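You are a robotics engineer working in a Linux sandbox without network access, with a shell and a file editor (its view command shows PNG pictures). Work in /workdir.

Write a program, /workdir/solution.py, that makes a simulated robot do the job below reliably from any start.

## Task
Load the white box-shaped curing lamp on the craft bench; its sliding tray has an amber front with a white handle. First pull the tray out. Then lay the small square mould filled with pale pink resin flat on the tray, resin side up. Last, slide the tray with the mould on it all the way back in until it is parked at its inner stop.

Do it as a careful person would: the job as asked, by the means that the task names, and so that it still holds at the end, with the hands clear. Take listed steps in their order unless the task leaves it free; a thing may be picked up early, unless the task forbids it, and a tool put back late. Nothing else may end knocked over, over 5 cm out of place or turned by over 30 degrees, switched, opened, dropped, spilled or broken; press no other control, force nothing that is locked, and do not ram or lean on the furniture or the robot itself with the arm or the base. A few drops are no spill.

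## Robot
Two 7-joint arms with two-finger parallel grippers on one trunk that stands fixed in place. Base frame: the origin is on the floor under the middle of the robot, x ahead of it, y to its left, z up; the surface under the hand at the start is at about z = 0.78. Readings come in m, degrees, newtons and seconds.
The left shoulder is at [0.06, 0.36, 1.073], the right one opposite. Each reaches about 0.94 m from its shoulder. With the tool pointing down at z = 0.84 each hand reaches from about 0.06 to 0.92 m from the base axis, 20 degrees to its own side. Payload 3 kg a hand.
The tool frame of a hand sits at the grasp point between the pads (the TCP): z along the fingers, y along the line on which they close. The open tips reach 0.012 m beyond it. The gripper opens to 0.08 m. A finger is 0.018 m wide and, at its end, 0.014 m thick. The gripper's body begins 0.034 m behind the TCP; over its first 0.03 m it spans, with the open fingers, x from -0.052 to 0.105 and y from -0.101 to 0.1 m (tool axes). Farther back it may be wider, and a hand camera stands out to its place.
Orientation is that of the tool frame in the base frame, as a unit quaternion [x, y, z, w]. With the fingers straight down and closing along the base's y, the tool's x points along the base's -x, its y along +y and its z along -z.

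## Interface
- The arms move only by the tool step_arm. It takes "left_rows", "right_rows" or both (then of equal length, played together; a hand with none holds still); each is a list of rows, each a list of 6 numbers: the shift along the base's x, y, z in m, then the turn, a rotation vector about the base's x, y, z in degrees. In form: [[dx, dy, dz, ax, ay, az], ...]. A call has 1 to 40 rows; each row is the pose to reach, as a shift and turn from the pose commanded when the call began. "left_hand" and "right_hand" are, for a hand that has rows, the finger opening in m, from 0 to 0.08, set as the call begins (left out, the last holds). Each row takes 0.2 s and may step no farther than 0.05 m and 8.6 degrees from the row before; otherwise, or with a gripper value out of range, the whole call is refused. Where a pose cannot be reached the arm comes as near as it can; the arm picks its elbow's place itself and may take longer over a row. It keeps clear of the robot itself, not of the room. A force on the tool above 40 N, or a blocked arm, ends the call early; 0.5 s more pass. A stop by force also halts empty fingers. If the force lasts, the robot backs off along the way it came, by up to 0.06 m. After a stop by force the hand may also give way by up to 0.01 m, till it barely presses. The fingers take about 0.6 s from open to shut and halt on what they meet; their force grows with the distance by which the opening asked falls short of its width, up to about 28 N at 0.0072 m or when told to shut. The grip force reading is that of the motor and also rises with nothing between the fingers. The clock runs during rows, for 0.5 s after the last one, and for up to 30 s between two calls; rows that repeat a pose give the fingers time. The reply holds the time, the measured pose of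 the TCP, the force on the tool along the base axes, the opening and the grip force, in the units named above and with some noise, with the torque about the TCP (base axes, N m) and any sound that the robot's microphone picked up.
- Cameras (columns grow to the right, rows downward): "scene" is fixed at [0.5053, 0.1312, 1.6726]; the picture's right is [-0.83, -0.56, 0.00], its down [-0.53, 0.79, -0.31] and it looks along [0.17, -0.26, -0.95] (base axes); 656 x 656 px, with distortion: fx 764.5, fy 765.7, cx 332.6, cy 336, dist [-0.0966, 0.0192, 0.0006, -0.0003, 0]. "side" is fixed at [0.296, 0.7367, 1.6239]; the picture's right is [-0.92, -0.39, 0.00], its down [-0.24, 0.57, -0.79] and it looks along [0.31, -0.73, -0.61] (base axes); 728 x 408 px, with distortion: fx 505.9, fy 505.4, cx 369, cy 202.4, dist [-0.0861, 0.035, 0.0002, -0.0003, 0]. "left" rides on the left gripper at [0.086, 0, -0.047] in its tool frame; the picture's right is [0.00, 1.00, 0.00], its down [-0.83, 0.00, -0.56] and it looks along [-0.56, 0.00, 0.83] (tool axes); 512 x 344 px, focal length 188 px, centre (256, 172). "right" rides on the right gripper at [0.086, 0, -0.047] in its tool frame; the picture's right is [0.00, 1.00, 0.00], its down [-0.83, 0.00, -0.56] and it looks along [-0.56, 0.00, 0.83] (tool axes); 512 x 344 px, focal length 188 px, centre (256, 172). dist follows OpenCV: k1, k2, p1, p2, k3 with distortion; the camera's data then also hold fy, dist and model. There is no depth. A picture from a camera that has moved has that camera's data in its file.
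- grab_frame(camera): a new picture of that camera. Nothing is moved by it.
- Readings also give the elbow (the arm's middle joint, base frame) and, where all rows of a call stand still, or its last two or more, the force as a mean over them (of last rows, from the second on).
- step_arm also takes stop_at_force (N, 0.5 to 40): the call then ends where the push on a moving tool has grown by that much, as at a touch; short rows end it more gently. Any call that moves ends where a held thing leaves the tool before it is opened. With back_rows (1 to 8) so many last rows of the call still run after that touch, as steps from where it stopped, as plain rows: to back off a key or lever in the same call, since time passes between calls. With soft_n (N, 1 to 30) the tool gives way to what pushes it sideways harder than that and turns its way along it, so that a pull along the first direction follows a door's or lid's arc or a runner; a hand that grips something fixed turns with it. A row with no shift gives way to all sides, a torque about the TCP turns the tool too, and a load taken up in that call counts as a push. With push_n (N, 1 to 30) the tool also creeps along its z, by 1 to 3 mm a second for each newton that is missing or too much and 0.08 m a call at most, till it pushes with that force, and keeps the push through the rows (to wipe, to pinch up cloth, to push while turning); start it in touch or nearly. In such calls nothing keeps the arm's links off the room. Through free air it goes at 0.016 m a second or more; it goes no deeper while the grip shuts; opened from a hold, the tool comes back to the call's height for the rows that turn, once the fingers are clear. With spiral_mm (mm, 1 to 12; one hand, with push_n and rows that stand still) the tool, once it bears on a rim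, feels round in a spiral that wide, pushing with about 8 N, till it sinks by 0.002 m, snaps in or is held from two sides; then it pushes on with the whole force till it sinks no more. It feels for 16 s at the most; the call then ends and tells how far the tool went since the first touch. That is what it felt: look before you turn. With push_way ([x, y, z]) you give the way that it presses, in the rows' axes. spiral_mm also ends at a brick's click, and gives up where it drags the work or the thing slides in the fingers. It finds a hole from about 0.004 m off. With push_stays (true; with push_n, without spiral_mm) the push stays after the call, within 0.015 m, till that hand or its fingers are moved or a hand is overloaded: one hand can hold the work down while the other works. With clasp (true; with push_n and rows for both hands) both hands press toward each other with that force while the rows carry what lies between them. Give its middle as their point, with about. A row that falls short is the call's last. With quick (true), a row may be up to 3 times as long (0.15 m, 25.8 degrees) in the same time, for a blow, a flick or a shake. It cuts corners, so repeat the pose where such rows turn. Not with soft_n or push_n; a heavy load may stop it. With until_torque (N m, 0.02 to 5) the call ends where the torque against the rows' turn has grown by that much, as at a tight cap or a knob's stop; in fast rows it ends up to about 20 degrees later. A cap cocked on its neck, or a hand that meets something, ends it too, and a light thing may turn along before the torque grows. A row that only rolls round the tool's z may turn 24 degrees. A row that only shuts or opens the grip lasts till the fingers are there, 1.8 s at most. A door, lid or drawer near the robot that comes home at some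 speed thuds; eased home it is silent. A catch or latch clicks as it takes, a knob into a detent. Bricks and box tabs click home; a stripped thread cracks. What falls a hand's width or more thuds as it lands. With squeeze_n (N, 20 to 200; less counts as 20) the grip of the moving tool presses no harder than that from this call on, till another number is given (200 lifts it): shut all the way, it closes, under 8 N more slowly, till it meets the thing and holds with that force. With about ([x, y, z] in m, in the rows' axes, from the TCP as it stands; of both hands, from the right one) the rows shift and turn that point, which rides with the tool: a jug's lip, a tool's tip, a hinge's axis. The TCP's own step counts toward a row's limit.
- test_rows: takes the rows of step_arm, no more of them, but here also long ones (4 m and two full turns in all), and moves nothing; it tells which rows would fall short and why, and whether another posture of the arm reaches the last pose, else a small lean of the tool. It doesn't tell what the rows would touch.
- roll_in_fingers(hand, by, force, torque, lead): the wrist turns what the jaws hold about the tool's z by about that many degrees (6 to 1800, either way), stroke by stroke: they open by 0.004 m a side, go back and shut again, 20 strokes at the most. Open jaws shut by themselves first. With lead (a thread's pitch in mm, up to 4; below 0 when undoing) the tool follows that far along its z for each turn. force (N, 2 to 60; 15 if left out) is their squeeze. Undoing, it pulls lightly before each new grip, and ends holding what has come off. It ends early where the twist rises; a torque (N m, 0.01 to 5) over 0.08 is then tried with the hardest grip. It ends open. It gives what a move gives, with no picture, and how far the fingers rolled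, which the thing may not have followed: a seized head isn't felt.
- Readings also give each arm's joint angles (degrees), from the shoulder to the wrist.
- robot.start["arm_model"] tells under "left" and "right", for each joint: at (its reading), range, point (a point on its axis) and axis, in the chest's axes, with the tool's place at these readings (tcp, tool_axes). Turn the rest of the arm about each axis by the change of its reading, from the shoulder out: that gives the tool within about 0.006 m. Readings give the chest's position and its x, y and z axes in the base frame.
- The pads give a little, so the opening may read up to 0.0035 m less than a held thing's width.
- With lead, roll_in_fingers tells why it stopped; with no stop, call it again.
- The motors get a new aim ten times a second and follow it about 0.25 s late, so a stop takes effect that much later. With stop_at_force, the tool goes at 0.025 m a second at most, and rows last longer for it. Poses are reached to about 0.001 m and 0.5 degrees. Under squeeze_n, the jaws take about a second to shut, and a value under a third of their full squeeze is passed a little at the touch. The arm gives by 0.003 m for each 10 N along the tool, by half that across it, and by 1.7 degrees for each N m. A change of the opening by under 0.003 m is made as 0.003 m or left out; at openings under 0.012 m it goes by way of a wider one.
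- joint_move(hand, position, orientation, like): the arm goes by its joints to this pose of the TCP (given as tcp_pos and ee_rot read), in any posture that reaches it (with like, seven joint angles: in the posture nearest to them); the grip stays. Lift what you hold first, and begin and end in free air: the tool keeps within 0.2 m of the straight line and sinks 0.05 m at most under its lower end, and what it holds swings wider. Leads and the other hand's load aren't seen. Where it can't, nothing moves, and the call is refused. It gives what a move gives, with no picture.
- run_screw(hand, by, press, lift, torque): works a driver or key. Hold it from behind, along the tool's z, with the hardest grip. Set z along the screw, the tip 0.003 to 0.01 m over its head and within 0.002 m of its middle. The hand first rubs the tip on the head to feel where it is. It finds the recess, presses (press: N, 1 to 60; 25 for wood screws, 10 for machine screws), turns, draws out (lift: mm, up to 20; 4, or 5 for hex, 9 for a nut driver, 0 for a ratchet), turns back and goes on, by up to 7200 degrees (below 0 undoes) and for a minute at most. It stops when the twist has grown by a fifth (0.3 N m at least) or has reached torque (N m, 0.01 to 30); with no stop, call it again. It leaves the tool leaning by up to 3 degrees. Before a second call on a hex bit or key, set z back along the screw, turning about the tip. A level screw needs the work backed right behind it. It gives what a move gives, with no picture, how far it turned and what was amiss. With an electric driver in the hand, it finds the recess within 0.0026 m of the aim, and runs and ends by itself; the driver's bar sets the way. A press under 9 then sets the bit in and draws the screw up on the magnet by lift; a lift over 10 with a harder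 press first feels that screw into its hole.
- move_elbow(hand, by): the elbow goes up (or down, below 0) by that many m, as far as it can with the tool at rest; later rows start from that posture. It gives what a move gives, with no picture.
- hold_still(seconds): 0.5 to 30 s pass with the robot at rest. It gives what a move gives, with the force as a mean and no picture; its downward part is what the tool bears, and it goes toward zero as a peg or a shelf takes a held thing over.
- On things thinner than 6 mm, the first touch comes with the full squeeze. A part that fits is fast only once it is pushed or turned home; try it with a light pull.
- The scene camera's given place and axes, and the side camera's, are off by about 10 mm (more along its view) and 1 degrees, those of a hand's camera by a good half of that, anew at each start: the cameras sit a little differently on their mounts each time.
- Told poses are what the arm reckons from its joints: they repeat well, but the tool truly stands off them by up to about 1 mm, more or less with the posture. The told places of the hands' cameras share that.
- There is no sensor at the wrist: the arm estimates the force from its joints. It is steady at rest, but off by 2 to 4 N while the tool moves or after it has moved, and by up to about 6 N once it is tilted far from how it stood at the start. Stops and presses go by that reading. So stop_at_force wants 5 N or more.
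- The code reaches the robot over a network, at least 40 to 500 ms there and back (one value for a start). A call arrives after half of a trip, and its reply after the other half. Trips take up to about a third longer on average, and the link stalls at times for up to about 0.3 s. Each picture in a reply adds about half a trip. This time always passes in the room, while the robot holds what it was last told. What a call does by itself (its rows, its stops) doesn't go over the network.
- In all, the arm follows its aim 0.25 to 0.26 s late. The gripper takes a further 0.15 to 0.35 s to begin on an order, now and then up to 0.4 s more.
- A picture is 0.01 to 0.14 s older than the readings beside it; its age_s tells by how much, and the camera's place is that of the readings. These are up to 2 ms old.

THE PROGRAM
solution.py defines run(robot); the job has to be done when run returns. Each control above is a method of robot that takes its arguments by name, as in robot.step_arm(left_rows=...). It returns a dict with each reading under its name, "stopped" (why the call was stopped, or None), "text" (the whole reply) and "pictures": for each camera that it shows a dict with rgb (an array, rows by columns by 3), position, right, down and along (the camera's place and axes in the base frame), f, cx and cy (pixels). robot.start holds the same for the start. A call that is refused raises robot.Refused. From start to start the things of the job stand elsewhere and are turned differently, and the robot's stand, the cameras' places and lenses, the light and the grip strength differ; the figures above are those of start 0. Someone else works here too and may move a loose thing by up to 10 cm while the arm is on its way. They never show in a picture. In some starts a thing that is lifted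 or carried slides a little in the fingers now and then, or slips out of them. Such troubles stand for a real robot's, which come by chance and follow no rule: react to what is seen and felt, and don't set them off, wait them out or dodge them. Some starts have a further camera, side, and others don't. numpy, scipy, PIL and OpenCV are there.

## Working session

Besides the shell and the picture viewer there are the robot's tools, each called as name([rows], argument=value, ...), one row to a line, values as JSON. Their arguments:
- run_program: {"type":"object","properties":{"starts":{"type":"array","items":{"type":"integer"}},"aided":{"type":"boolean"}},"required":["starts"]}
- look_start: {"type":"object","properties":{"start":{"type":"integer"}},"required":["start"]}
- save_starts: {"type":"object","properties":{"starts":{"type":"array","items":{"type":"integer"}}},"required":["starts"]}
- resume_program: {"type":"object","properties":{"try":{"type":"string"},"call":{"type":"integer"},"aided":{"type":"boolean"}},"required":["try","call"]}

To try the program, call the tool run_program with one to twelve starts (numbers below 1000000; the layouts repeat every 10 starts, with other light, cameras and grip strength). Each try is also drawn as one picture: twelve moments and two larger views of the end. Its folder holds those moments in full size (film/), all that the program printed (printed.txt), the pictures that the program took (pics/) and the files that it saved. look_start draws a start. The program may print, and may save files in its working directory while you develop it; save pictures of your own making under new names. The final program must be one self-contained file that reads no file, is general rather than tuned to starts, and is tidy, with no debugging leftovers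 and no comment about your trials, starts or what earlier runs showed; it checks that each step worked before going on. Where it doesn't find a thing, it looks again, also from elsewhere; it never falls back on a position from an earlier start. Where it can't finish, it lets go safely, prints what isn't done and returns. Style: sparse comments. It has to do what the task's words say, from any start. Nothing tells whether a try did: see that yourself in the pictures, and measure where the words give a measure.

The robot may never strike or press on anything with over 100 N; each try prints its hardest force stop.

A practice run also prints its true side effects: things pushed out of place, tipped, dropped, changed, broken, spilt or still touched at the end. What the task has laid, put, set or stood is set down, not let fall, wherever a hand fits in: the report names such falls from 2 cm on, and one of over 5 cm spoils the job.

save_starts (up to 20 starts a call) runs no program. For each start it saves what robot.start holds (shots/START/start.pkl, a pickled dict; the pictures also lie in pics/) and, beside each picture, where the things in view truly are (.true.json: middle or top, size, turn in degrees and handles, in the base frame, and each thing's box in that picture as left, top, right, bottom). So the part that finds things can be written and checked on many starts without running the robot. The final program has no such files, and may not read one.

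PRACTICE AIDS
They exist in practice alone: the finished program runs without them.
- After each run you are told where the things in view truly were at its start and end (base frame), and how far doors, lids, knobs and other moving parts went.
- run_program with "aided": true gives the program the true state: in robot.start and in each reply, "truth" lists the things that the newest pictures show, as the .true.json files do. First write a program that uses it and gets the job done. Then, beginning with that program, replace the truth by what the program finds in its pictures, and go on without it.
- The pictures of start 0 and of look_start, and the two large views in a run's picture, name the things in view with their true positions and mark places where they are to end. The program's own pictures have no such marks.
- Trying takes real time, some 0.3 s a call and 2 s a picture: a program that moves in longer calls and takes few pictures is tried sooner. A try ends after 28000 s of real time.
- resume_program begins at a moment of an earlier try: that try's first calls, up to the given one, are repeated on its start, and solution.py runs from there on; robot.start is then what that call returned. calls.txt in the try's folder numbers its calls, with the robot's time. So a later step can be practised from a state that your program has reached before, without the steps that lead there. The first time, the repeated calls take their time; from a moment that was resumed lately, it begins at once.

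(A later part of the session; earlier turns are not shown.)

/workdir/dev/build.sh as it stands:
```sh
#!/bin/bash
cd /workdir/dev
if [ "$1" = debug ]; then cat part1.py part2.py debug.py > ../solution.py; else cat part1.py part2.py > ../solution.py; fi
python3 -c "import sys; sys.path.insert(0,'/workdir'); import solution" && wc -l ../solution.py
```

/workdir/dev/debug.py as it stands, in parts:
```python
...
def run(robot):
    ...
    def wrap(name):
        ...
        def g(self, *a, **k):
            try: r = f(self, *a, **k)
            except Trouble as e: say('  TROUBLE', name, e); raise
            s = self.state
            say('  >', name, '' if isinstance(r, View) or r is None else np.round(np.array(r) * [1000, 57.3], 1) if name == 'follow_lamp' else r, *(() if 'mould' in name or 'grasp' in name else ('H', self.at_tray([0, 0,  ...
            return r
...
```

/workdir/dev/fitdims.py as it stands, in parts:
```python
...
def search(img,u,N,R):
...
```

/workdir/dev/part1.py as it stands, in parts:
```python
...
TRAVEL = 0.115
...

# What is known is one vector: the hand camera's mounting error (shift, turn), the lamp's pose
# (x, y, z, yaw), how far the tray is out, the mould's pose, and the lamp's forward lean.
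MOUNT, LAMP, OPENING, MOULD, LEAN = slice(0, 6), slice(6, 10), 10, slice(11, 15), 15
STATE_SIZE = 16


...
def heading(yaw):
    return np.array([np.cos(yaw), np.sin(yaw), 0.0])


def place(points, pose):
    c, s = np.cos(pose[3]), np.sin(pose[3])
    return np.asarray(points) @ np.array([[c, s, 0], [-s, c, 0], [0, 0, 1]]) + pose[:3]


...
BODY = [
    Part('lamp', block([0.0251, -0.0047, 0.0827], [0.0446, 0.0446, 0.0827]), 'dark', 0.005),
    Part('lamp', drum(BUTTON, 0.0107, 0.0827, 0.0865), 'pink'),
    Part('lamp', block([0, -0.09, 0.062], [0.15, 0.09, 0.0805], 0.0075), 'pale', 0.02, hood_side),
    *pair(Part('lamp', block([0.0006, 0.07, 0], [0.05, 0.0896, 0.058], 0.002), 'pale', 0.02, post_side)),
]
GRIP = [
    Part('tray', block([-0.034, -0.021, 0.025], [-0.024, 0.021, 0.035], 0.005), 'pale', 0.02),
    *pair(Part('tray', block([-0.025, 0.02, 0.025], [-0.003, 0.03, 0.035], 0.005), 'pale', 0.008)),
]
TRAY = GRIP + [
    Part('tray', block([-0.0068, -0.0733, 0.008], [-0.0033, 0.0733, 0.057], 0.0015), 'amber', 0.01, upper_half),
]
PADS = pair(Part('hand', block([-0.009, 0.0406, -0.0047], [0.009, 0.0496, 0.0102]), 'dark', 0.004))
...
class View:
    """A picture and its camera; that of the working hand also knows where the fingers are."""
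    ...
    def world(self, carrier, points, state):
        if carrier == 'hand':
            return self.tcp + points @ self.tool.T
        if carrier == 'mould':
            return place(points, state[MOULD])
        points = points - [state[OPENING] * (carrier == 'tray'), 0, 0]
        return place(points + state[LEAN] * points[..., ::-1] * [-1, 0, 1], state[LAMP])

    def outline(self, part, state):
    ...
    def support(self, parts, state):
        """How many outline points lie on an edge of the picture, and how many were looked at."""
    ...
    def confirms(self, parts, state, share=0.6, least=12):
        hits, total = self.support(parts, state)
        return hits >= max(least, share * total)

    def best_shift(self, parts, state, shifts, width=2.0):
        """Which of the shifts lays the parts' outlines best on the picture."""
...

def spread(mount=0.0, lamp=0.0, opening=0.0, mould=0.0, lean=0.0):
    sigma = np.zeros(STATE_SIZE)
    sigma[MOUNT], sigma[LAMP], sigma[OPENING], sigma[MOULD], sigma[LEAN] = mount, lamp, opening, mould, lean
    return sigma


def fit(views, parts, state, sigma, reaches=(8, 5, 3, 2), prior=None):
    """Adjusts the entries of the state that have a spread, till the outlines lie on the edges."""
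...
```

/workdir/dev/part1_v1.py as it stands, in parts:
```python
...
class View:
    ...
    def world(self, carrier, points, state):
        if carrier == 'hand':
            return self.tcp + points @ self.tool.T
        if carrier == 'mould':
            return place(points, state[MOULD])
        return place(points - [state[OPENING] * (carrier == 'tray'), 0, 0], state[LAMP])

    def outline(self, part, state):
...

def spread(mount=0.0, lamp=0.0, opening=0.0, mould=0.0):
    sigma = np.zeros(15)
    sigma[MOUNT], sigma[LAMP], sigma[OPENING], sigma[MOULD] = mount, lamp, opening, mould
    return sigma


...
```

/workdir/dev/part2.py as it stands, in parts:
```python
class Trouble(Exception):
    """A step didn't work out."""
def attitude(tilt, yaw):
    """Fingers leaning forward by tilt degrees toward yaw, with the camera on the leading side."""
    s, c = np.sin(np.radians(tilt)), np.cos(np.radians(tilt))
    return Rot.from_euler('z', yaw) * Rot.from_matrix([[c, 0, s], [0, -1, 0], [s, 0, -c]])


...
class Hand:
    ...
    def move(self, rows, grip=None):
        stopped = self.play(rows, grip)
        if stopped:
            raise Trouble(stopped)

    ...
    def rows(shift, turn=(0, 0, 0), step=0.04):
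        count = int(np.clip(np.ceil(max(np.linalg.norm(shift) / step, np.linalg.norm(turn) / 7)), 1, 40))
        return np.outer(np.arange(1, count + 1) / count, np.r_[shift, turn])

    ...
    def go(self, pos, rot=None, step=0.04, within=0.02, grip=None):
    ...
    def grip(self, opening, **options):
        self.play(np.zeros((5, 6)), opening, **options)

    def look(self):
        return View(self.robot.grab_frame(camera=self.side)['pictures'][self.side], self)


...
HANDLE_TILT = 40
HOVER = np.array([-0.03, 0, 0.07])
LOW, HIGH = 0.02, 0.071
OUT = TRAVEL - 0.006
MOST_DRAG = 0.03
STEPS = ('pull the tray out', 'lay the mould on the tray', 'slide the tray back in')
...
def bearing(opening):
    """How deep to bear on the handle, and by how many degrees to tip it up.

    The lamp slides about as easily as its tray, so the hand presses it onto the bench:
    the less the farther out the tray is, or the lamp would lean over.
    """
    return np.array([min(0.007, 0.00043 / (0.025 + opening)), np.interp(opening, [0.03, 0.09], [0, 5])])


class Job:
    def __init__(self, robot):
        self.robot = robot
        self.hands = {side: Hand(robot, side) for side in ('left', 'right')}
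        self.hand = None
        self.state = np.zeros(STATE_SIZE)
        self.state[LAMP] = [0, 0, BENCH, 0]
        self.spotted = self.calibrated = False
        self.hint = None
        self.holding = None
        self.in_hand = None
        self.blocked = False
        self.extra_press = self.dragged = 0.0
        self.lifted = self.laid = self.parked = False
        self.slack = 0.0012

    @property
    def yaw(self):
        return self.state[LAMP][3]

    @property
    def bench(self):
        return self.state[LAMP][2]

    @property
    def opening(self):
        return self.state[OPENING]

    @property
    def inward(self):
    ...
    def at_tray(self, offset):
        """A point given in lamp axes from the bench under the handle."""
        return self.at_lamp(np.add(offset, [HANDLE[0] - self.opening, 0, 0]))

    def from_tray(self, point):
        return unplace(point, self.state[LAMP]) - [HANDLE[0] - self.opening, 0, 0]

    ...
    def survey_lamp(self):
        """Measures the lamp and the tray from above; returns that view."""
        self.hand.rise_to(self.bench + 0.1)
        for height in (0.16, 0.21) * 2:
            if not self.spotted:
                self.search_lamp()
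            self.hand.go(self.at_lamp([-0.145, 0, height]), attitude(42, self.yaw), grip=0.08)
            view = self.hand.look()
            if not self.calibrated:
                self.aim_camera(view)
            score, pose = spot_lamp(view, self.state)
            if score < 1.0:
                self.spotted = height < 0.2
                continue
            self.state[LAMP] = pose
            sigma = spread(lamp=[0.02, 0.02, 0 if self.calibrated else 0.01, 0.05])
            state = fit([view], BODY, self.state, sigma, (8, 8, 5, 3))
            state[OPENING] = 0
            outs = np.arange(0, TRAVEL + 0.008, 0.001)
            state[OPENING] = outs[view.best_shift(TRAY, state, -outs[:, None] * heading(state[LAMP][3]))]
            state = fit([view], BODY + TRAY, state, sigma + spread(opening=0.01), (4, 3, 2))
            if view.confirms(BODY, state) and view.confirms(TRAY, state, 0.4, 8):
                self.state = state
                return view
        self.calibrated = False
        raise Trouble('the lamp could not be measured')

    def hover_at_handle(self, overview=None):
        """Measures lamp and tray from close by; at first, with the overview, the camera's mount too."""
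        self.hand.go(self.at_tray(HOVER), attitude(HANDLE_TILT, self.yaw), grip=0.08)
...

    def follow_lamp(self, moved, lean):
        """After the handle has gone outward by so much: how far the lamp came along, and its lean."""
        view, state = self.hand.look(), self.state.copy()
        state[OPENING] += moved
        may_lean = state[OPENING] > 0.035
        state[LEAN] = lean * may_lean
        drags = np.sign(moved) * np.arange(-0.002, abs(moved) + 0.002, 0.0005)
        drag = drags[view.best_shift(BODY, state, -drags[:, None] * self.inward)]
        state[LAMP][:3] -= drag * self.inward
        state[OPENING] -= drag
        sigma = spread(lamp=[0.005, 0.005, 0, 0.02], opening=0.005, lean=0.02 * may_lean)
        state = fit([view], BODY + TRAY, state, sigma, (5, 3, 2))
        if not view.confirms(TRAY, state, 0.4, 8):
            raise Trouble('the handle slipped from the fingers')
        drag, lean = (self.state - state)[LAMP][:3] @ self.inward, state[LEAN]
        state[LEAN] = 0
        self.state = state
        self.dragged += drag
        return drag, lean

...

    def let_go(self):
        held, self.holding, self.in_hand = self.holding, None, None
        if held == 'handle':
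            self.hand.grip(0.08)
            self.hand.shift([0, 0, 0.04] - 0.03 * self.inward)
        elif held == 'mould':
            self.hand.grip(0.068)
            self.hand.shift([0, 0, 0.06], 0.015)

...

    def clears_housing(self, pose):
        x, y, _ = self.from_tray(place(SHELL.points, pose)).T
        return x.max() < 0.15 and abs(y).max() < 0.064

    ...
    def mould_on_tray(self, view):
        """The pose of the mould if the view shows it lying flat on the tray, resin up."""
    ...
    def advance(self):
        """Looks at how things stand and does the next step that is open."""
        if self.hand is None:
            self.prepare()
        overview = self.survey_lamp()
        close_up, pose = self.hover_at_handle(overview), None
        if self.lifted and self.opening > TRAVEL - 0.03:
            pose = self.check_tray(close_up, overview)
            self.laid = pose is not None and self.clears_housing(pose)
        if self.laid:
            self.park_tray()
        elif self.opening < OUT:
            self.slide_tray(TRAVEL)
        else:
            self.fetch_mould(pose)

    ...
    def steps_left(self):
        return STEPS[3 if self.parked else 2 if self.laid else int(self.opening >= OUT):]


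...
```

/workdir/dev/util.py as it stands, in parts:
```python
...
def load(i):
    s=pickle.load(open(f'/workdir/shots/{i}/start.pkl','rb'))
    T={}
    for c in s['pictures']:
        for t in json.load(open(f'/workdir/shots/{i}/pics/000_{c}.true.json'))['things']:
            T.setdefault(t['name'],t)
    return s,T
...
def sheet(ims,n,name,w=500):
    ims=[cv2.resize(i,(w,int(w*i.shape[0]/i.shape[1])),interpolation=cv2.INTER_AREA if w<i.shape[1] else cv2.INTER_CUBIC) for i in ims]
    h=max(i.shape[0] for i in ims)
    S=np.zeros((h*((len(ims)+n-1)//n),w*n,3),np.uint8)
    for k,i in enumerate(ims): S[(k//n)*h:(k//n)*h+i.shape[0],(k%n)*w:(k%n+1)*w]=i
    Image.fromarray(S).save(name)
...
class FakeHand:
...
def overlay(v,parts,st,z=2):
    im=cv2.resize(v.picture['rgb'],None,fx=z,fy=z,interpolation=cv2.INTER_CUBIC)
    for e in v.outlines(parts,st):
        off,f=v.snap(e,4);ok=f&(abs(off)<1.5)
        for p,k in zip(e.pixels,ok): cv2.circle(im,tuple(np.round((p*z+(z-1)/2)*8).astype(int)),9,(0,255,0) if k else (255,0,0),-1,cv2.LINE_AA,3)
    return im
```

```bash
cd /workdir/dev; python3 - <<'E'
def edit(name):
    global s
    s=open(name).read()
def rep(a,b):
    global s
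    assert s.count(a)==1,a
    s=s.replace(a,b)
edit('part1.py')
rep("""# What is known is one vector: the hand camera's mounting error (shift, turn), the lamp's pose
# (x, y, z, yaw), how far the tray is out, the mould's pose, and the lamp's forward lean.
MOUNT, LAMP, OPENING, MOULD, LEAN = slice(0, 6), slice(6, 10), 10, slice(11, 15), 15
STATE_SIZE = 16
""","""# What is known is one vector: the hand camera's mounting error (shift, turn), the lamp's
# pose (x, y, z, yaw), how far the tray is out, and the mould's pose.
MOUNT, LAMP, OPENING, MOULD = slice(0, 6), slice(6, 10), 10, slice(11, 15)
STATE_SIZE = 15
""")
rep("""        points = points - [state[OPENING] * (carrier == 'tray'), 0, 0]
        return place(points + state[LEAN] * points[..., ::-1] * [-1, 0, 1], state[LAMP])
""","""        return place(points - [state[OPENING] * (carrier == 'tray'), 0, 0], state[LAMP])
""")
rep("mould=0.0, lean=0.0):","mould=0.0):")
rep("sigma[MOULD], sigma[LEAN] = mount, lamp, opening, mould, lean","sigma[MOULD] = mount, lamp, opening, mould")
rep("GRIP = [\n","TRAY = [\n")
rep("""]
TRAY = GRIP + [
""","")
open('part1.py','w').write(s)

edit('part2.py')
a=s.index("    def follow_lamp("); b=s.index("    def let_go(self):")
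s=s[:a]+'''    def note_drag(self):
        """Bears harder from now on if the lamp has come along with its tray; tells whether it has."""
        before, self.dragged = self.dragged, (self.home - self.state[LAMP][:3]) @ self.inward
        came_along = abs(self.dragged - before) > 0.003
        self.extra_press = min(self.extra_press + 0.001 * came_along, 0.004)
        return came_along

    def follow_lamp(self, way):
        """With the handle in the fingers, keeps track of the lamp as far as it is in view."""
        view = self.hand.look()
        self.state[OPENING] += HOLD[0] - self.from_tray(self.hand.pos)[0]
        if view.support(BODY, self.state)[1] >= 16:
            shifts = -way * np.arange(-0.003, 0.018, 0.0005)[:, None] * self.inward
            state = self.state.copy()
            state[LAMP][:3] += shifts[view.best_shift(BODY, state, shifts)]
            state = fit([view], BODY, state, spread(lamp=[0.002, 0.002, 0, 0.005]), (8, 5, 3))
            if not view.confirms(BODY, state, 0.3, 8):
                raise Trouble('the lamp is not where it was')
            self.state = state
            self.state[OPENING] += HOLD[0] - self.from_tray(self.hand.pos)[0]
        if self.laid and self.opening > 0.08 and self.doubts < 2 and not self.lies_well(self.mould_on_tray(view)):
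            self.laid, self.doubts = False, self.doubts + 1
            raise Trouble('the mould has shifted on the tray')

    def take_handle(self):
        hand = self.hand
        if np.linalg.norm(self.from_tray(hand.pos) - HOVER) > 0.01:
            self.hover_at_handle()
        self.home = self.state[LAMP][:3] + self.dragged * self.inward
        hand.go(self.at_tray(HOLD), attitude(HANDLE_TILT, self.yaw), 0.01, 0.0007)
        self.holding, self.borne = 'handle', np.zeros(2)
        hand.grip(0.0, squeeze_n=200)
        if not 0.054 < hand.gap < 0.064:
            raise Trouble('the handle was missed')

    def stroke(self, length, step):
        """Moves the handle outward by so much while bearing on it."""
        depth, tip = bearing(self.opening + length) + [self.extra_press, 0] - self.borne
        tip = max(tip, 0)
        shift, turn = -length * self.inward - [0, 0, depth], tip * heading(self.yaw + np.pi / 2)
        self.hand.move(self.hand.rows(shift, turn, step))
        self.borne += depth, tip
        if self.hand.gap < 0.05:
            raise Trouble('the handle slipped from the fingers')

    def slide_tray(self, goal):
        way, longest = np.sign(goal - self.opening), 0.008
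        if way * self.dragged > MOST_DRAG:
            raise Trouble('the lamp moves with its tray')
        self.take_handle()
        self.stroke(0.0, 0.001)
        for _ in range(20):
            self.follow_lamp(way)
            if self.note_drag():
                longest = 0.008
                self.stroke(0.0, 0.001)
            left = way * (goal - self.opening)
            if left < 0.008:
                # Going on past the inner stop makes sure of it and takes a dragged lamp back.
                beyond = max(0.0025, self.dragged) if goal == 0 else 0.0
                self.stroke(way * (left + beyond), 0.0004)
                self.state[OPENING] = goal
                self.state[LAMP][:3] += beyond * self.inward
                break
            if way * self.dragged > MOST_DRAG:
                break
            self.stroke(way * min(longest, left - 0.004), 0.003)
            longest = min(longest + 0.004, 0.015)
        self.hand.shift([0, 0, self.borne[0] - 0.001], 0.001)
        self.let_go()

'''+s[b:]
rep("""        self.state = state
        return view

    def note_drag""","""        self.state = state
        if self.home is not None:
            self.note_drag()
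            self.home = None
        return view

    def note_drag""")
rep("""    def clears_housing(self, pose):
        x, y, _""","""    def lies_well(self, pose):
        if pose is None:
            return False
        x, y, _""")
rep("self.laid = pose is not None and self.clears_housing(pose)","self.laid = self.lies_well(pose)")
rep("""        self.extra_press = self.dragged = 0.0
""","""        self.borne = np.zeros(2)
        self.home = None
        self.extra_press = self.dragged = 0.0
        self.doubts = 0
""")
rep("HOVER = np.array([-0.03, 0, 0.07])\n","HOVER, HOLD = np.array([-0.03, 0, 0.07]), np.array([0.004, 0, 0.034])\n")
rep("OUT = TRAVEL - 0.006\n","")
rep("""    @property
    def inward(self):""","""    @property
    def tray_is_out(self):
        return self.opening > TRAVEL - (0.006 if self.dragged < 0.015 else 0.014)

    @property
    def inward(self):""")
rep("elif self.opening < OUT:","elif not self.tray_is_out:")
rep("int(self.opening >= OUT)","int(self.tray_is_out)")
rep("min(0.007, 0.00043 / (0.025 + opening))","min(0.007, 0.00043 / (0.025 + max(opening, 0)))")
open('part2.py','w').write(s)
E
sed -i "s/ np.round(np.array(r) \* \[1000, 57.3\], 1) if name == 'follow_lamp' else r,/ r,/; s/'yaw %.2f open %.1f' % (np.degrees(s\[9\]), 1000 \* s\[10\])/'yaw %.2f open %.1f drag %.1f x %.0f' % (np.degrees(s[9]), 1000 * s[10], 1000 * self.dragged, 1000 * self.extra_press)/" debug.py
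./build.sh debug
cat > sum.sh <<'E'
#!/bin/bash
# summary of debug runs
for d in "$@"; do
python3 - $d <<'P'
import re,sys
L=open(sys.argv[1]+'/log.txt').read().split('\n')
lam=[re.search(r'L\[([-\d.]+), ([-\d.]+), [-\d.]+\] ([-\d.]+) t(\d+)',l) for l in L]; lam=[[float(x) for x in m.groups()] for m in lam if m]
x0=lam[0][0]
print(sys.argv[1][5:],'lamp dx %.0f..%.0f end %.0f yaw %.0f tilt<=%d'%(1000*min(l[0]-x0 for l in lam),1000*max(l[0]-x0 for l in lam),1000*(lam[-1][0]-x0),lam[-1][2]-lam[0][2],max(l[3] for l in lam)),
 '| hover open',[re.search(r'open (\S+)',l).group(1) for l in L if '> hover' in l],'|',[l.strip()[8:70] for l in L if 'TROUBLE' in l],[l.split()[1]+':'+l[l.index('heard'):] for l in L if 'heard' in l])
P
done
E
chmod +x sum.sh
```

```text
1001 ../solution.py
```

run_program(starts=[5,28,9], aided=true)

```text
start 5: the program ran to its end; ended at 122 s after 106 calls; force stops 0; side effects: none; picture: runs/012_start5/film.png
truly, at the start (base frame, m): curing tray middle [0.894, -0.05, 0.797], slid to 0.0 (shut 0.0, open 0.115); filled resin mould middle [0.605, -0.101, 0.785], turned 58.0 degrees; curing tray bed top [0.915, -0.05, 0.789], turned -90.0 degrees; brooch middle [0.642, -0.27, 0.785], turned -90.0 degrees; rubber stamp middle [0.645, -0.36, 0.812], turned -112.0 degrees; bangle middle [0.69, -0.2, 0.786], turned -90.0 degrees; label roll middle [0.638, 0.32, 0.805], turned -90.0 degrees; label roll middle [0.688, 0.268, 0.805], turned -90.0 degrees; ink pad middle [0.73, -0.38, 0.787], turned -81.0 degrees; heat press switch middle [0.774, 0.315, 0.83], turned to -0.0 degrees (shut 0.0, open 20.0); spent label roll middle [0.648, 0.388, 0.805], turned -90.0 degrees; heat press heat dial middle [0.782, 0.176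, 0.838], turned to 0.0 degrees (shut 0.0, open 180.0); heart bead board middle [0.652, 0.175, 0.783], turned -76.0 degrees; ultrasonic cleaner start button middle [0.814, -0.328, 0.828], slid to -0.0 (shut 0.0, open 0.002); order card middle [0.69, -0.5, 0.78], turned -90.0 degrees; fish bead board middle [0.672, 0.075, 0.783], turned -109.0 degrees
truly, at the end (base frame, m): curing tray middle [0.894, -0.049, 0.797], slid to 0.0 (shut 0.0, open 0.115); filled resin mould middle [0.926, -0.05, 0.794], turned 89.0 degrees; curing tray bed top [0.915, -0.05, 0.789], turned -91.0 degrees; fish bead board middle [0.672, 0.075, 0.783], turned -109.0 degrees; uv lamp start button middle [0.894, -0.094, 0.865], slid to -0.0 (shut 0.0, open 0.002); bangle middle [0.69, -0.2, 0.786], turned -90.0 degrees; heat press heat dial middle [0.782, 0.176, 0.838], turned to 0.0 degrees (shut 0.0, open 180.0); heart bead board middle [0.652, 0.175, 0.783], turned -76.0 degrees; uv lamp middle [0.935, -0.05, 0.822], turned -91.0 degrees; brooch middle [0.642, -0.27, 0.785], turned -90.0 degrees; spent label roll middle [0.648, 0.388, 0.805], turned -90.0 degrees; ultrasonic cleaner start button middle [0.814, -0.328, 0.828], slid to -0.0 (shut 0.0, open 0.002); label roll middle [0.638, 0.32, 0.805], turned -90.0 degrees; ultrasonic cleaner lid middle [0.894, -0.3, 0.869], turned to -0.0 degrees (shut 0.0, open 100.0); label roll middle [0.688, 0.268, 0.805], turned -90.0 degrees; rubber stamp middle [0.645, -0.36, 0.812], turned -112.0 degrees
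truly, parts that move: curing tray slides from 0 (shut) to 115 (open) mm: 0 at the start, 0 to 110.9 on the way, 0 at the end; heat press switch turns from 0 (shut) to 20 (open) degrees: -0 at the start, -0 to -0 on the way, -0 at the end; heat press heat dial turns from 0 (shut) to 180 (open) degrees: 0 at the start, 0 to 0 on the way, 0 at the end; ultrasonic cleaner start button slides from 0 (shut) to 2 (open) mm: -0 at the start, -0 to -0 on the way, -0 at the end; ultrasonic cleaner lid turns from 0 (shut) to 100 (open) degrees: -0 at the start, -0 to -0 on the way, -0 at the end; press lever turns from 0 (shut) to 32 (open) degrees: -0 at the start, -0 to -0 on the way, -0 at the end; uv lamp start button slides from 0 (shut) to 2 (open) mm: -0 at the start, -0 to -0 on the way, -0 at the end
Setback: the mould is not where it was
Done.

start 28: the program ran to its end; ended at 356 s after 277 calls; force stops 0; side effects: none; picture: runs/012_start28/film.png
truly, at the start (base frame, m): curing tray middle [0.944, -0.05, 0.797], slid to 0.0 (shut 0.0, open 0.115); filled resin mould middle [0.554, -0.043, 0.785], turned -21.0 degrees; heart bead board middle [0.702, 0.175, 0.783], turned -76.0 degrees; label roll middle [0.738, 0.268, 0.805], turned -90.0 degrees; label roll middle [0.688, 0.32, 0.805], turned -90.0 degrees; fish bead board middle [0.722, 0.075, 0.783], turned -109.0 degrees; heat press heat dial middle [0.832, 0.176, 0.838], turned to 0.0 degrees (shut 0.0, open 180.0); spent label roll middle [0.698, 0.388, 0.805], turned -90.0 degrees; heat press switch middle [0.824, 0.315, 0.83], turned to -0.0 degrees (shut 0.0, open 20.0); brooch middle [0.692, -0.27, 0.785], turned -90.0 degrees; rubber stamp middle [0.695, -0.36,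 0.812], turned -112.0 degrees; bangle middle [0.74, -0.2, 0.786], turned -90.0 degrees; pin back middle [0.71, 0.475, 0.786], turned -90.0 degrees; heat press middle [0.933, 0.24, 0.821], turned -90.0 degrees; ink pad middle [0.78, -0.38, 0.787], turned -81.0 degrees; ultrasonic cleaner start button middle [0.864, -0.328, 0.828], slid to -0.0 (shut 0.0, open 0.002)
truly, at the end (base frame, m): curing tray middle [0.963, -0.058, 0.797], slid to 0.0112 (shut 0.0, open 0.115); filled resin mould middle [0.996, -0.059, 0.794], turned -3.0 degrees; fish bead board middle [0.722, 0.075, 0.783], turned -109.0 degrees; bangle middle [0.74, -0.2, 0.786], turned -90.0 degrees; uv lamp start button middle [0.973, -0.103, 0.865], slid to -0.0 (shut 0.0, open 0.002); heat press heat dial middle [0.832, 0.176, 0.838], turned to 0.0 degrees (shut 0.0, open 180.0); brooch middle [0.692, -0.27, 0.785], turned -90.0 degrees; heart bead board middle [0.702, 0.175, 0.783], turned -76.0 degrees; uv lamp middle [1.015, -0.06, 0.822], turned -92.0 degrees; ultrasonic cleaner lid middle [0.944, -0.3, 0.869], turned to -0.0 degrees (shut 0.0, open 100.0); ultrasonic cleaner start button middle [0.864, -0.328, 0.828], slid to -0.0 (shut 0.0, open 0.002); ultrasonic cleaner middle [0.94, -0.3, 0.823], turned -90.0 degrees; label roll middle [0.738, 0.268, 0.805], turned -90.0 degrees; rubber stamp middle [0.695, -0.36, 0.812], turned -112.0 degrees; spent label roll middle [0.698, 0.388, 0.805], turned -90.0 degrees; bead jar middle [1.023, -0.019, 1.237], turned -93.0 degrees
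truly, parts that move: curing tray slides from 0 (shut) to 115 (open) mm: 0 at the start, 0 to 114.8 on the way, 11.2 at the end; heat press heat dial turns from 0 (shut) to 180 (open) degrees: 0 at the start, 0 to 0 on the way, 0 at the end; heat press switch turns from 0 (shut) to 20 (open) degrees: -0 at the start, -0 to -0 on the way, -0 at the end; ultrasonic cleaner start button slides from 0 (shut) to 2 (open) mm: -0 at the start, -0 to -0 on the way, -0 at the end; press lever turns from 0 (shut) to 32 (open) degrees: -0 at the start, -0 to -0 on the way, -0 at the end; ultrasonic cleaner lid turns from 0 (shut) to 100 (open) degrees: -0 at the start, -0 to -0 on the way, -0 at the end; uv lamp start button slides from 0 (shut) to 2 (open) mm: -0 at the start, -0 to -0 on the way, -0 at the end
Setback: the mould is not where it was
Setback: the lamp is not where it was
Setback: the lamp moves with its tray
Setback: the lamp moves with its tray
Setback: the lamp moves with its tray
Setback: the lamp moves with its tray
Not done: slide the tray back in.

start 9: the program ran to its end; ended at 106 s after 92 calls; force stops 0; side effects: none; picture: runs/012_start9/film.png
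truly, at the start (base frame, m): curing tray middle [0.894, 0.0, 0.797], slid to 0.0 (shut 0.0, open 0.115); filled resin mould middle [0.545, -0.102, 0.785], turned 113.0 degrees; curing tray bed top [0.915, 0.0, 0.789], turned -90.0 degrees; rubber stamp middle [0.645, -0.31, 0.812], turned -112.0 degrees; heart bead board middle [0.652, 0.225, 0.783], turned -76.0 degrees; brooch middle [0.642, -0.22, 0.785], turned -90.0 degrees; label roll middle [0.638, 0.37, 0.805], turned -90.0 degrees; label roll middle [0.688, 0.318, 0.805], turned -90.0 degrees; fish bead board middle [0.672, 0.125, 0.783], turned -109.0 degrees; bangle middle [0.69, -0.15, 0.786], turned -90.0 degrees; spent label roll middle [0.648, 0.438, 0.805], turned -90.0 degrees; heat press heat dial middle [0.782, 0.226, 0.838], turned to 0.0 degrees (shut 0.0, open 180.0); ink pad middle [0.73, -0.33, 0.787], turned -81.0 degrees; heat press switch middle [0.774, 0.365, 0.83], turned to -0.0 degrees (shut 0.0, open 20.0); ultrasonic cleaner start button middle [0.814, -0.278, 0.828], slid to -0.0 (shut 0.0, open 0.002); order card middle [0.69, -0.45, 0.78], turned -90.0 degrees
truly, at the end (base frame, m): curing tray middle [0.894, 0.0, 0.797], slid to -0.0 (shut 0.0, open 0.115); filled resin mould middle [0.927, -0.001, 0.794], turned 89.0 degrees; curing tray bed top [0.915, -0.001, 0.789], turned -91.0 degrees; fish bead board middle [0.672, 0.125, 0.783], turned -109.0 degrees; uv lamp start button middle [0.894, -0.045, 0.865], slid to -0.0 (shut 0.0, open 0.002); bangle middle [0.69, -0.15, 0.786], turned -90.0 degrees; heat press heat dial middle [0.782, 0.226, 0.838], turned to 0.0 degrees (shut 0.0, open 180.0); heart bead board middle [0.652, 0.225, 0.783], turned -76.0 degrees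; uv lamp middle [0.935, -0.001, 0.822], turned -91.0 degrees; brooch middle [0.642, -0.22, 0.785], turned -90.0 degrees; label roll middle [0.638, 0.37, 0.805], turned -90.0 degrees; spent label roll middle [0.648, 0.438, 0.805], turned -90.0 degrees; ultrasonic cleaner start button middle [0.814, -0.278, 0.828], slid to -0.0 (shut 0.0, open 0.002); ultrasonic cleaner lid middle [0.894, -0.25, 0.869], turned to -0.0 degrees (shut 0.0, open 100.0); label roll middle [0.688, 0.318, 0.805], turned -90.0 degrees; rubber stamp middle [0.645, -0.31, 0.812], turned -112.0 degrees
truly, parts that move: curing tray slides from 0 (shut) to 115 (open) mm: 0 at the start, 0 to 113.6 on the way, -0 at the end; heat press heat dial turns from 0 (shut) to 180 (open) degrees: 0 at the start, 0 to 0 on the way, 0 at the end; heat press switch turns from 0 (shut) to 20 (open) degrees: -0 at the start, -0 to -0 on the way, -0 at the end; ultrasonic cleaner start button slides from 0 (shut) to 2 (open) mm: -0 at the start, -0 to -0 on the way, -0 at the end; press lever turns from 0 (shut) to 32 (open) degrees: -0 at the start, -0 to -0 on the way, -0 at the end; ultrasonic cleaner lid turns from 0 (shut) to 100 (open) degrees: -0 at the start, -0 to -0 on the way, -0 at the end; calculator clear key slides from 0 (shut) to 2 (open) mm: -0 at the start, -0 to -0 on the way, -0 at the end; uv lamp start button slides from 0 (shut) to 2 (open) mm: -0 at the start, -0 to -0 on the way, -0 at the end
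Done.
```

```bash
cd /workdir; dev/sum.sh runs/012*; grep -v "test\|shot" runs/012_start28/log.txt | sed -E 's/mount.*//; s/M\[[^]]*\] [-0-9.]+ t[0-9]+ //' | awk '/mould_on_tray/{f=1} f' | grep -v "measure_mould\|rise_to\|survey" | cut -c1-150 | head -75
```

```text
012_start28 lamp dx -5..32 end 30 yaw -2 tilt<=2 | hover open ['0.4', '114.7', '114.8', '114.8', '114.1', '17.3', '17.7', '17.4', '17.3', '17.1', '17.0', '16.2', '16.2', '16.1', '16.3', '11.9', '11.9', '11.4', '11.5', '11.4', '11.4', '11.5', '11.4', '11.3'] | ['follow_lamp the lamp is not where it was'] []
012_start5 lamp dx -1..0 end 0 yaw -1 tilt<=1 | hover open ['4.4', '111.1', '111.1', '111.2', '0.1'] | [] ['stroke:heard: thud']
012_start9 lamp dx -3..0 end 0 yaw -1 tilt<=1 | hover open ['0.6', '113.7', '113.7', '0.8'] | [] ['stroke:heard: thud']
  > mould_on_tray [ 0.8606 -0.0511  0.7894 -0.0265]
106.8 take_handle [0.7673, -0.0492, 0.8148] F [-2.8, -2.7, -0.2] g 0.0795 T0.1147 [0.762, -0.048, 0.81] L[0.98, -0.051, 0.822] -91.0 t0 
109.2 grip [0.7674, -0.0495, 0.8146] F [-0.9, -2.6, -0.3] g 0.0592 T0.1147 [0.762, -0.049, 0.81] L[0.98, -0.051, 0.822] -91.0 t0 
110.8 stroke [0.7677, -0.0489, 0.8147] F [-2.2, -2.1, 5.8] g 0.0592 T0.1147 [0.762, -0.048, 0.809] L[0.98, -0.051, 0.822] -91.0 t0 
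  > mould_on_tray [ 0.8605 -0.051   0.7894 -0.0283]
  > follow_lamp  H [ 0.7637 -0.0493  0.8104] yaw -1.04 open 114.3 drag 4.9 x 0 
112.9 stroke [0.7746, -0.0475, 0.8137] F [-2.4, 0.1, 3.9] g 0.0588 T0.1145 [0.769, -0.046, 0.809] L[0.987, -0.052, 0.822] -92.0 t0 
  > mould_on_tray [ 0.8675 -0.0503  0.7894 -0.034 ]
  > follow_lamp  H [ 0.7706 -0.0494  0.8104] yaw -1.04 open 107.4 drag 4.9 x 0 
115.1 stroke [0.7866, -0.0481, 0.8137] F [-5.5, -2.1, 4.7] g 0.0588 T0.1141 [0.781, -0.047, 0.809] L[0.999, -0.055, 0.822] -92.0 t0 
  TROUBLE follow_lamp the lamp is not where it was
118.6 grip [0.7864, -0.0481, 0.8144] F [0.5, -2.3, -1.3] g 0.0799 T0.114 [0.781, -0.047, 0.81] L[0.999, -0.055, 0.822] -92.0 t0 
120.0 let_go [0.7573, -0.0493, 0.8503] F [0.4, -2.8, 0.1] g 0.0799 T0.114 [0.781, -0.047, 0.81] L[0.999, -0.055, 0.822] -92.0 t0 
124.4 hover_at_handle [0.7531, -0.0462, 0.8515] F [-0.3, -1.6, 0.0] g 0.0799 T0.114 [0.781, -0.047, 0.81] L[0.999, -0.055, 0.822] -92.0 t0 
  > hover_at_handle  H [ 0.7824 -0.0483  0.8104] yaw -2.19 open 114.1 drag -13.6 x 1 
  > mould_on_tray [ 0.8797 -0.052   0.7894 -0.0438]
126.7 take_handle [0.7862, -0.0492, 0.8143] F [-1.7, -2.0, -0.5] g 0.0799 T0.114 [0.781, -0.047, 0.81] L[0.999, -0.055, 0.822] -92.0 t0 
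127.7 take_handle [0.7861, -0.0482, 0.8143] F [-1.7, -1.2, 0.7] g 0.0799 T0.114 [0.781, -0.047, 0.81] L[0.999, -0.055, 0.822] -92.0 t0 
129.8 grip [0.786, -0.0484, 0.8142] F [-1.8, -1.3, 0.7] g 0.0592 T0.114 [0.781, -0.047, 0.81] L[0.999, -0.055, 0.822] -92.0 t0 
131.7 stroke [0.7864, -0.0476, 0.8126] F [-2.3, -3.7, 5.9] g 0.0592 T0.114 [0.781, -0.046, 0.808] L[0.998, -0.055, 0.823] -92.0 t1 
  > mould_on_tray [ 0.8795 -0.0515  0.7894 -0.0441]
  > follow_lamp  H [ 0.7824 -0.0483  0.8104] yaw -2.19 open 114.1 drag -13.6 x 1 
133.5 stroke [0.7934, -0.0468, 0.8127] F [-5.6, -0.2, 5.6] g 0.0588 T0.1124 [0.788, -0.045, 0.809] L[1.004, -0.055, 0.822] -93.0 t0 
  > mould_on_tray [ 0.8867 -0.0512  0.7894 -0.047 ]
  > follow_lamp  H [ 0.7893 -0.0486  0.8104] yaw -2.19 open 107.2 drag -13.6 x 1 
135.8 stroke [0.8052, -0.0472, 0.8128] F [-6.2, 0.1, 5.7] g 0.0588 T0.1059 [0.799, -0.046, 0.81] L[1.009, -0.055, 0.822] -93.0 t0 
  > mould_on_tray [ 0.8982 -0.0519  0.7894 -0.0429]
  > follow_lamp  H [ 0.8011 -0.0496  0.8104] yaw -2.21 open 105.8 drag -13.6 x 1 
137.3 stroke [0.8052, -0.0472, 0.8127] F [-5.4, -0.2, 5.2] g 0.0588 T0.1059 [0.8, -0.046, 0.81] L[1.009, -0.055, 0.822] -93.0 t0 
138.6 stroke [0.8132, -0.0473, 0.8126] F [-5.9, 0.0, 6.0] g 0.0588 T0.0983 [0.808, -0.046, 0.81] L[1.01, -0.055, 0.822] -93.0 t0 
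  > mould_on_tray [ 0.9069 -0.0521  0.7894 -0.0458]
  > follow_lamp  H [ 0.8091 -0.05    0.8104] yaw -2.22 open 98.6 drag -24.1 x 2 
140.8 stroke [0.825, -0.0479, 0.8125] F [-5.9, -0.1, 7.7] g 0.0588 T0.0875 [0.819, -0.046, 0.81] L[1.011, -0.055, 0.822] -93.0 t0 
  > mould_on_tray [ 0.9183 -0.0527  0.7894 -0.0514]
  > follow_lamp  H [ 0.8209 -0.0508  0.8104] yaw -2.23 open 87.2 drag -24.8 x 2 
143.4 stroke [0.8405, -0.0486, 0.8125] F [-5.2, 0.6, 7.3] g 0.0588 T0.0723 [0.835, -0.047, 0.81] L[1.011, -0.056, 0.822] -93.0 t0 
  > follow_lamp  H [ 0.8364 -0.0518  0.8104] yaw -2.25 open 71.8 drag -25.3 x 2 
145.8 stroke [0.8554, -0.0491, 0.8124] F [-6.6, -2.6, 7.6] g 0.0588 T0.0574 [0.85, -0.048, 0.81] L[1.011, -0.056, 0.822] -93.0 t0 
  > follow_lamp  H [ 0.8512 -0.053   0.8104] yaw -2.31 open 57.0 drag -25.4 x 2 
148.2 stroke [0.8707, -0.0499, 0.8124] F [-5.4, -2.7, 9.7] g 0.0588 T0.042 [0.865, -0.048, 0.81] L[1.011, -0.056, 0.822] -93.0 t0 
  > follow_lamp  H [ 0.8665 -0.0547  0.8104] yaw -2.48 open 41.9 drag -25.4 x 2 
150.5 stroke [0.8862, -0.0508, 0.8123] F [-5.4, -2.6, 9.4] g 0.0588 T0.0267 [0.881, -0.049, 0.81] L[1.011, -0.056, 0.822] -93.0 t0 
  > follow_lamp  H [ 0.882  -0.0554  0.8104] yaw -2.95 open 26.0 drag -25.7 x 2 
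152.5 stroke [0.8958, -0.0532, 0.8113] F [-1.2, -2.3, 6.9] g 0.0588 T0.0187 [0.89, -0.052, 0.81] L[1.013, -0.057, 0.822] -93.0 t0 
  > follow_lamp  H [ 0.8917 -0.0559  0.8104] yaw -2.98 open 18.2 drag -25.3 x 2 
154.4 stroke [0.896, -0.0532, 0.8114] F [-3.5, -3.2, 9.0] g 0.0588 T0.0186 [0.89, -0.052, 0.81] L[1.013, -0.057, 0.822] -93.0 t0 
  > follow_lamp  H [ 0.8919 -0.056   0.8104] yaw -2.86 open 18.1 drag -27.2 x 2 
155.9 stroke [0.8962, -0.0533, 0.8113] F [0.2, -0.5, 6.5] g 0.0588 T0.0183 [0.89, -0.052, 0.81] L[1.013, -0.057, 0.822] -93.0 t0 
  > follow_lamp  H [ 0.8921 -0.056   0.8104] yaw -2.86 open 18.1 drag -27.3 x 2 
157.6 stroke [0.8956, -0.0538, 0.8113] F [-1.2, -0.3, 5.7] g 0.0588 T0.0182 [0.89, -0.053, 0.81] L[1.012, -0.058, 0.822] -92.0 t0 
  > follow_lamp  H [ 0.8915 -0.0563  0.8104] yaw -2.79 open 18.3 drag -27.5 x 2 
159.2 stroke [0.8966, -0.0542, 0.8114] F [-2.8, 0.8, 5.8] g 0.0588 T0.0178 [0.891, -0.053, 0.81] L[1.013, -0.058, 0.822] -92.0 t0 
  > follow_lamp  H [ 0.8925 -0.0563  0.8104] yaw -2.78 open 17.7 drag -27.1 x 2 
160.8 stroke [0.8966, -0.0547, 0.8113] F [-3.8, 0.7, 5.9] g 0.0588 T0.0177 [0.891, -0.053, 0.81] L[1.012, -0.058, 0.822] -92.0 t0 
  > follow_lamp  H [ 0.8925 -0.0563  0.8104] yaw -2.75 open 17.8 drag -27.6 x 2 
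162.4 stroke [0.8967, -0.0552, 0.811] F [-3.8, 1.3, 4.9] g 0.0588 T0.0177 [0.891, -0.054, 0.81] L[1.013, -0.059, 0.822] -92.0 t0 
  > follow_lamp  H [ 0.8927 -0.0553  0.8104] yaw -2.64 open 17.7 drag -27.7 x 2 
164.0 stroke [0.8973, -0.0561, 0.8111] F [-4.6, 1.4, 4.0] g 0.0588 T0.0176 [0.892, -0.055, 0.81] L[1.013, -0.059, 0.822] -92.0 t0 
  > follow_lamp  H [ 0.8933 -0.0556  0.8104] yaw -2.58 open 17.5 drag -27.7 x 2 
165.7 stroke [0.8975, -0.0566, 0.811] F [-3.6, 1.4, 5.1] g 0.0588 T0.0176 [0.892, -0.055, 0.81] L[1.013, -0.06, 0.822] -92.0 t0 
  > follow_lamp  H [ 0.8935 -0.0564  0.8104] yaw -2.50 open 17.5 drag -28.1 x 2 
167.3 stroke [0.8978, -0.0582, 0.8109] F [-2.8, 0.7, 1.8] g 0.0588 T0.0176 [0.892, -0.057, 0.81] L[1.014, -0.061, 0.822] -92.0 t0 
  > follow_lamp  H [ 0.8938 -0.0577  0.8104] yaw -2.42 open 17.7 drag -28.4 x 2 
168.9 stroke [0.8979, -0.0587, 0.8109] F [-3.2, 1.1, 2.1] g 0.0588 T0.0175 [0.892, -0.057, 0.81] L[1.014, -0.062, 0.822] -92.0 t0 
  > follow_lamp  H [ 0.8939 -0.0587  0.8104] yaw -2.29 open 17.4 drag -28.9 x 2 
170.7 stroke [0.8982, -0.0592, 0.8109] F [-2.9, 0.2, 2.2] g 0.0588 T0.0175 [0.892, -0.058, 0.81] L[1.014, -0.062, 0.822] -92.0 t0 
173.2 slide_tray [0.8985, -0.0614, 0.8161] F [-1.5, -0.7, -4.8] g 0.0592 T0.0174 [0.893, -0.06, 0.816] L[1.014, -0.064, 0.824] -92.0 t2 
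175.5 grip [0.8985, -0.0613, 0.817] F [-1.5, -1.2, -1.5] g 0.0799 T0.0173 [0.893, -0.06, 0.81] L[1.014, -0.063, 0.822] -92.0 t0 
176.9 let_go [0.8678, -0.0593, 0.8566] F [-0.9, -2.3, -0.5] g 0.0799 T0.0173 [0.893, -0.06, 0.81] L[1.014, -0.063, 0.822] -92.0 t0 
178.0 hover_at_handle [0.8646, -0.0581, 0.8511] F [1.0, -3.1, -1.2] g 0.0799 T0.0173 [0.893, -0.06, 0.81] L[1.014, -0.063, 0.822] -92.0 t0 
  > hover_at_handle  H [ 0.8941 -0.0606  0.8104] yaw -2.12 open 17.3 drag -28.9 x 2 
183.2 hover_at_handle [0.8628, -0.059, 0.8533] F [-1.4, -1.1, -0.3] g 0.0799 T0.0173 [0.893, -0.06, 0.81] L[1.014, -0.063, 0.822] -92.0 t0 
  > hover_at_handle  H [ 0.894  -0.0607  0.8104] yaw -2.14 open 17.7 drag -28.9 x 2 
185.6 take_handle [0.8989, -0.0604, 0.8133] F [-2.6, -2.7, 0.5] g 0.0799 T0.0173 [0.893, -0.059, 0.81] L[1.014, -0.063, 0.822] -92.0 t0 
186.5 take_handle [0.8984, -0.0618, 0.8141] F [-2.1, -1.8, -1.9] g 0.0799 T0.0172 [0.893, -0.059, 0.81] L[1.014, -0.063, 0.822] -92.0 t0 
```

```bash
cd /workdir; grep -B1 heard runs/012_start{5,9}/log.txt | sed -E 's/M\[[^]]*\] [-0-9.]+ t[0-9]+ //' | cut -c1-190; for d in 011 012; do grep -m3 "> survey\|> hover" runs/${d}_start5/log.txt | cut -c1-170; done; python3 - <<'E'
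import sys; sys.path.insert(0,'dev')
from util import *
from part1 import *
S=pickle.load(open('runs/012_start5/shots.pkl','rb'))
print([s['tag'] for s in S[:4]])
ims=[]
st=S[2]['est'].copy(); print(st)
for i in (0,1):
    s=S[i]; v=View(s['pic'],FakeHand(s['state']))
    ims.append(overlay(v,BODY+TRAY+PADS,st)); print(i,v.support(BODY,st),v.support(TRAY,st))
sheet(ims,2,'/tmp/a.png',1000)
E
```

```text
runs/012_start5/log.txt-  > follow_lamp  H [ 0.8262 -0.0475  0.8113] yaw -0.53 open 4.3 drag 1.5 x 0 mount 
runs/012_start5/log.txt:110.8 stroke [0.8361, -0.0483, 0.8156] F [-7.5, -3.0, 12.0] g 0.0591 T-0.0 [0.831, -0.049, 0.81] L[0.935, -0.05, 0.822] -91.0 t0  heard: thud
--
runs/012_start9/log.txt-  > follow_lamp  H [0.8253 0.0009 0.8117] yaw -1.09 open 4.7 drag 2.6 x 0 mount 
runs/012_start9/log.txt:96.1 stroke [0.8348, 0.0007, 0.8149] F [-10.4, -3.4, 10.0] g 0.0592 T-0.0 [0.83, 0.001, 0.81] L[0.934, -0.001, 0.822] -91.0 t0  heard: thud
  > survey_lamp  H [ 0.8318 -0.0497  0.8109] yaw -0.32 open 0.2 mount [ 7.8 -4.8 14.2  0.1  0.  -0. ]
  > hover_at_handle  H [ 0.8316 -0.0494  0.811 ] yaw -0.02 open 0.2 mount [ 7.3 -4.4 14.3  0.2  0.1 -0.2]
  > survey_lamp  H [ 0.7159 -0.048   0.811 ] yaw -0.70 open 113.3 mount [ 7.3 -4.4 14.3  0.2  0.1 -0.2]
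  > survey_lamp  H [ 0.8266 -0.0484  0.8102] yaw -0.15 open 5.2 drag 0.0 x 0 mount [ 6.8 -4.6 14.7  0.1 -0.1 -0.1]
  > hover_at_handle  H [ 0.8273 -0.0489  0.8113] yaw -0.00 open 4.4 drag 0.0 x 0 mount [ 6.9 -4.  14.3  0.4  0.1 -0.2]
  > survey_lamp  H [ 0.7214 -0.0474  0.8113] yaw -0.31 open 110.3 drag 0.2 x 0 mount [ 6.9 -4.  14.3  0.4  0.1 -0.2]
['survey_lamp', 'hover_at_handle', 'follow_lamp', 'follow_lamp']
[ 0.0069 -0.004   0.0143  0.0074  0.001  -0.0035  0.8607 -0.0489  0.7813 -0.0001  0.0044  0.      0.      0.      0.    ]
0 (104, 104) (32, 52)
1 (124, 133) (37, 81)
```

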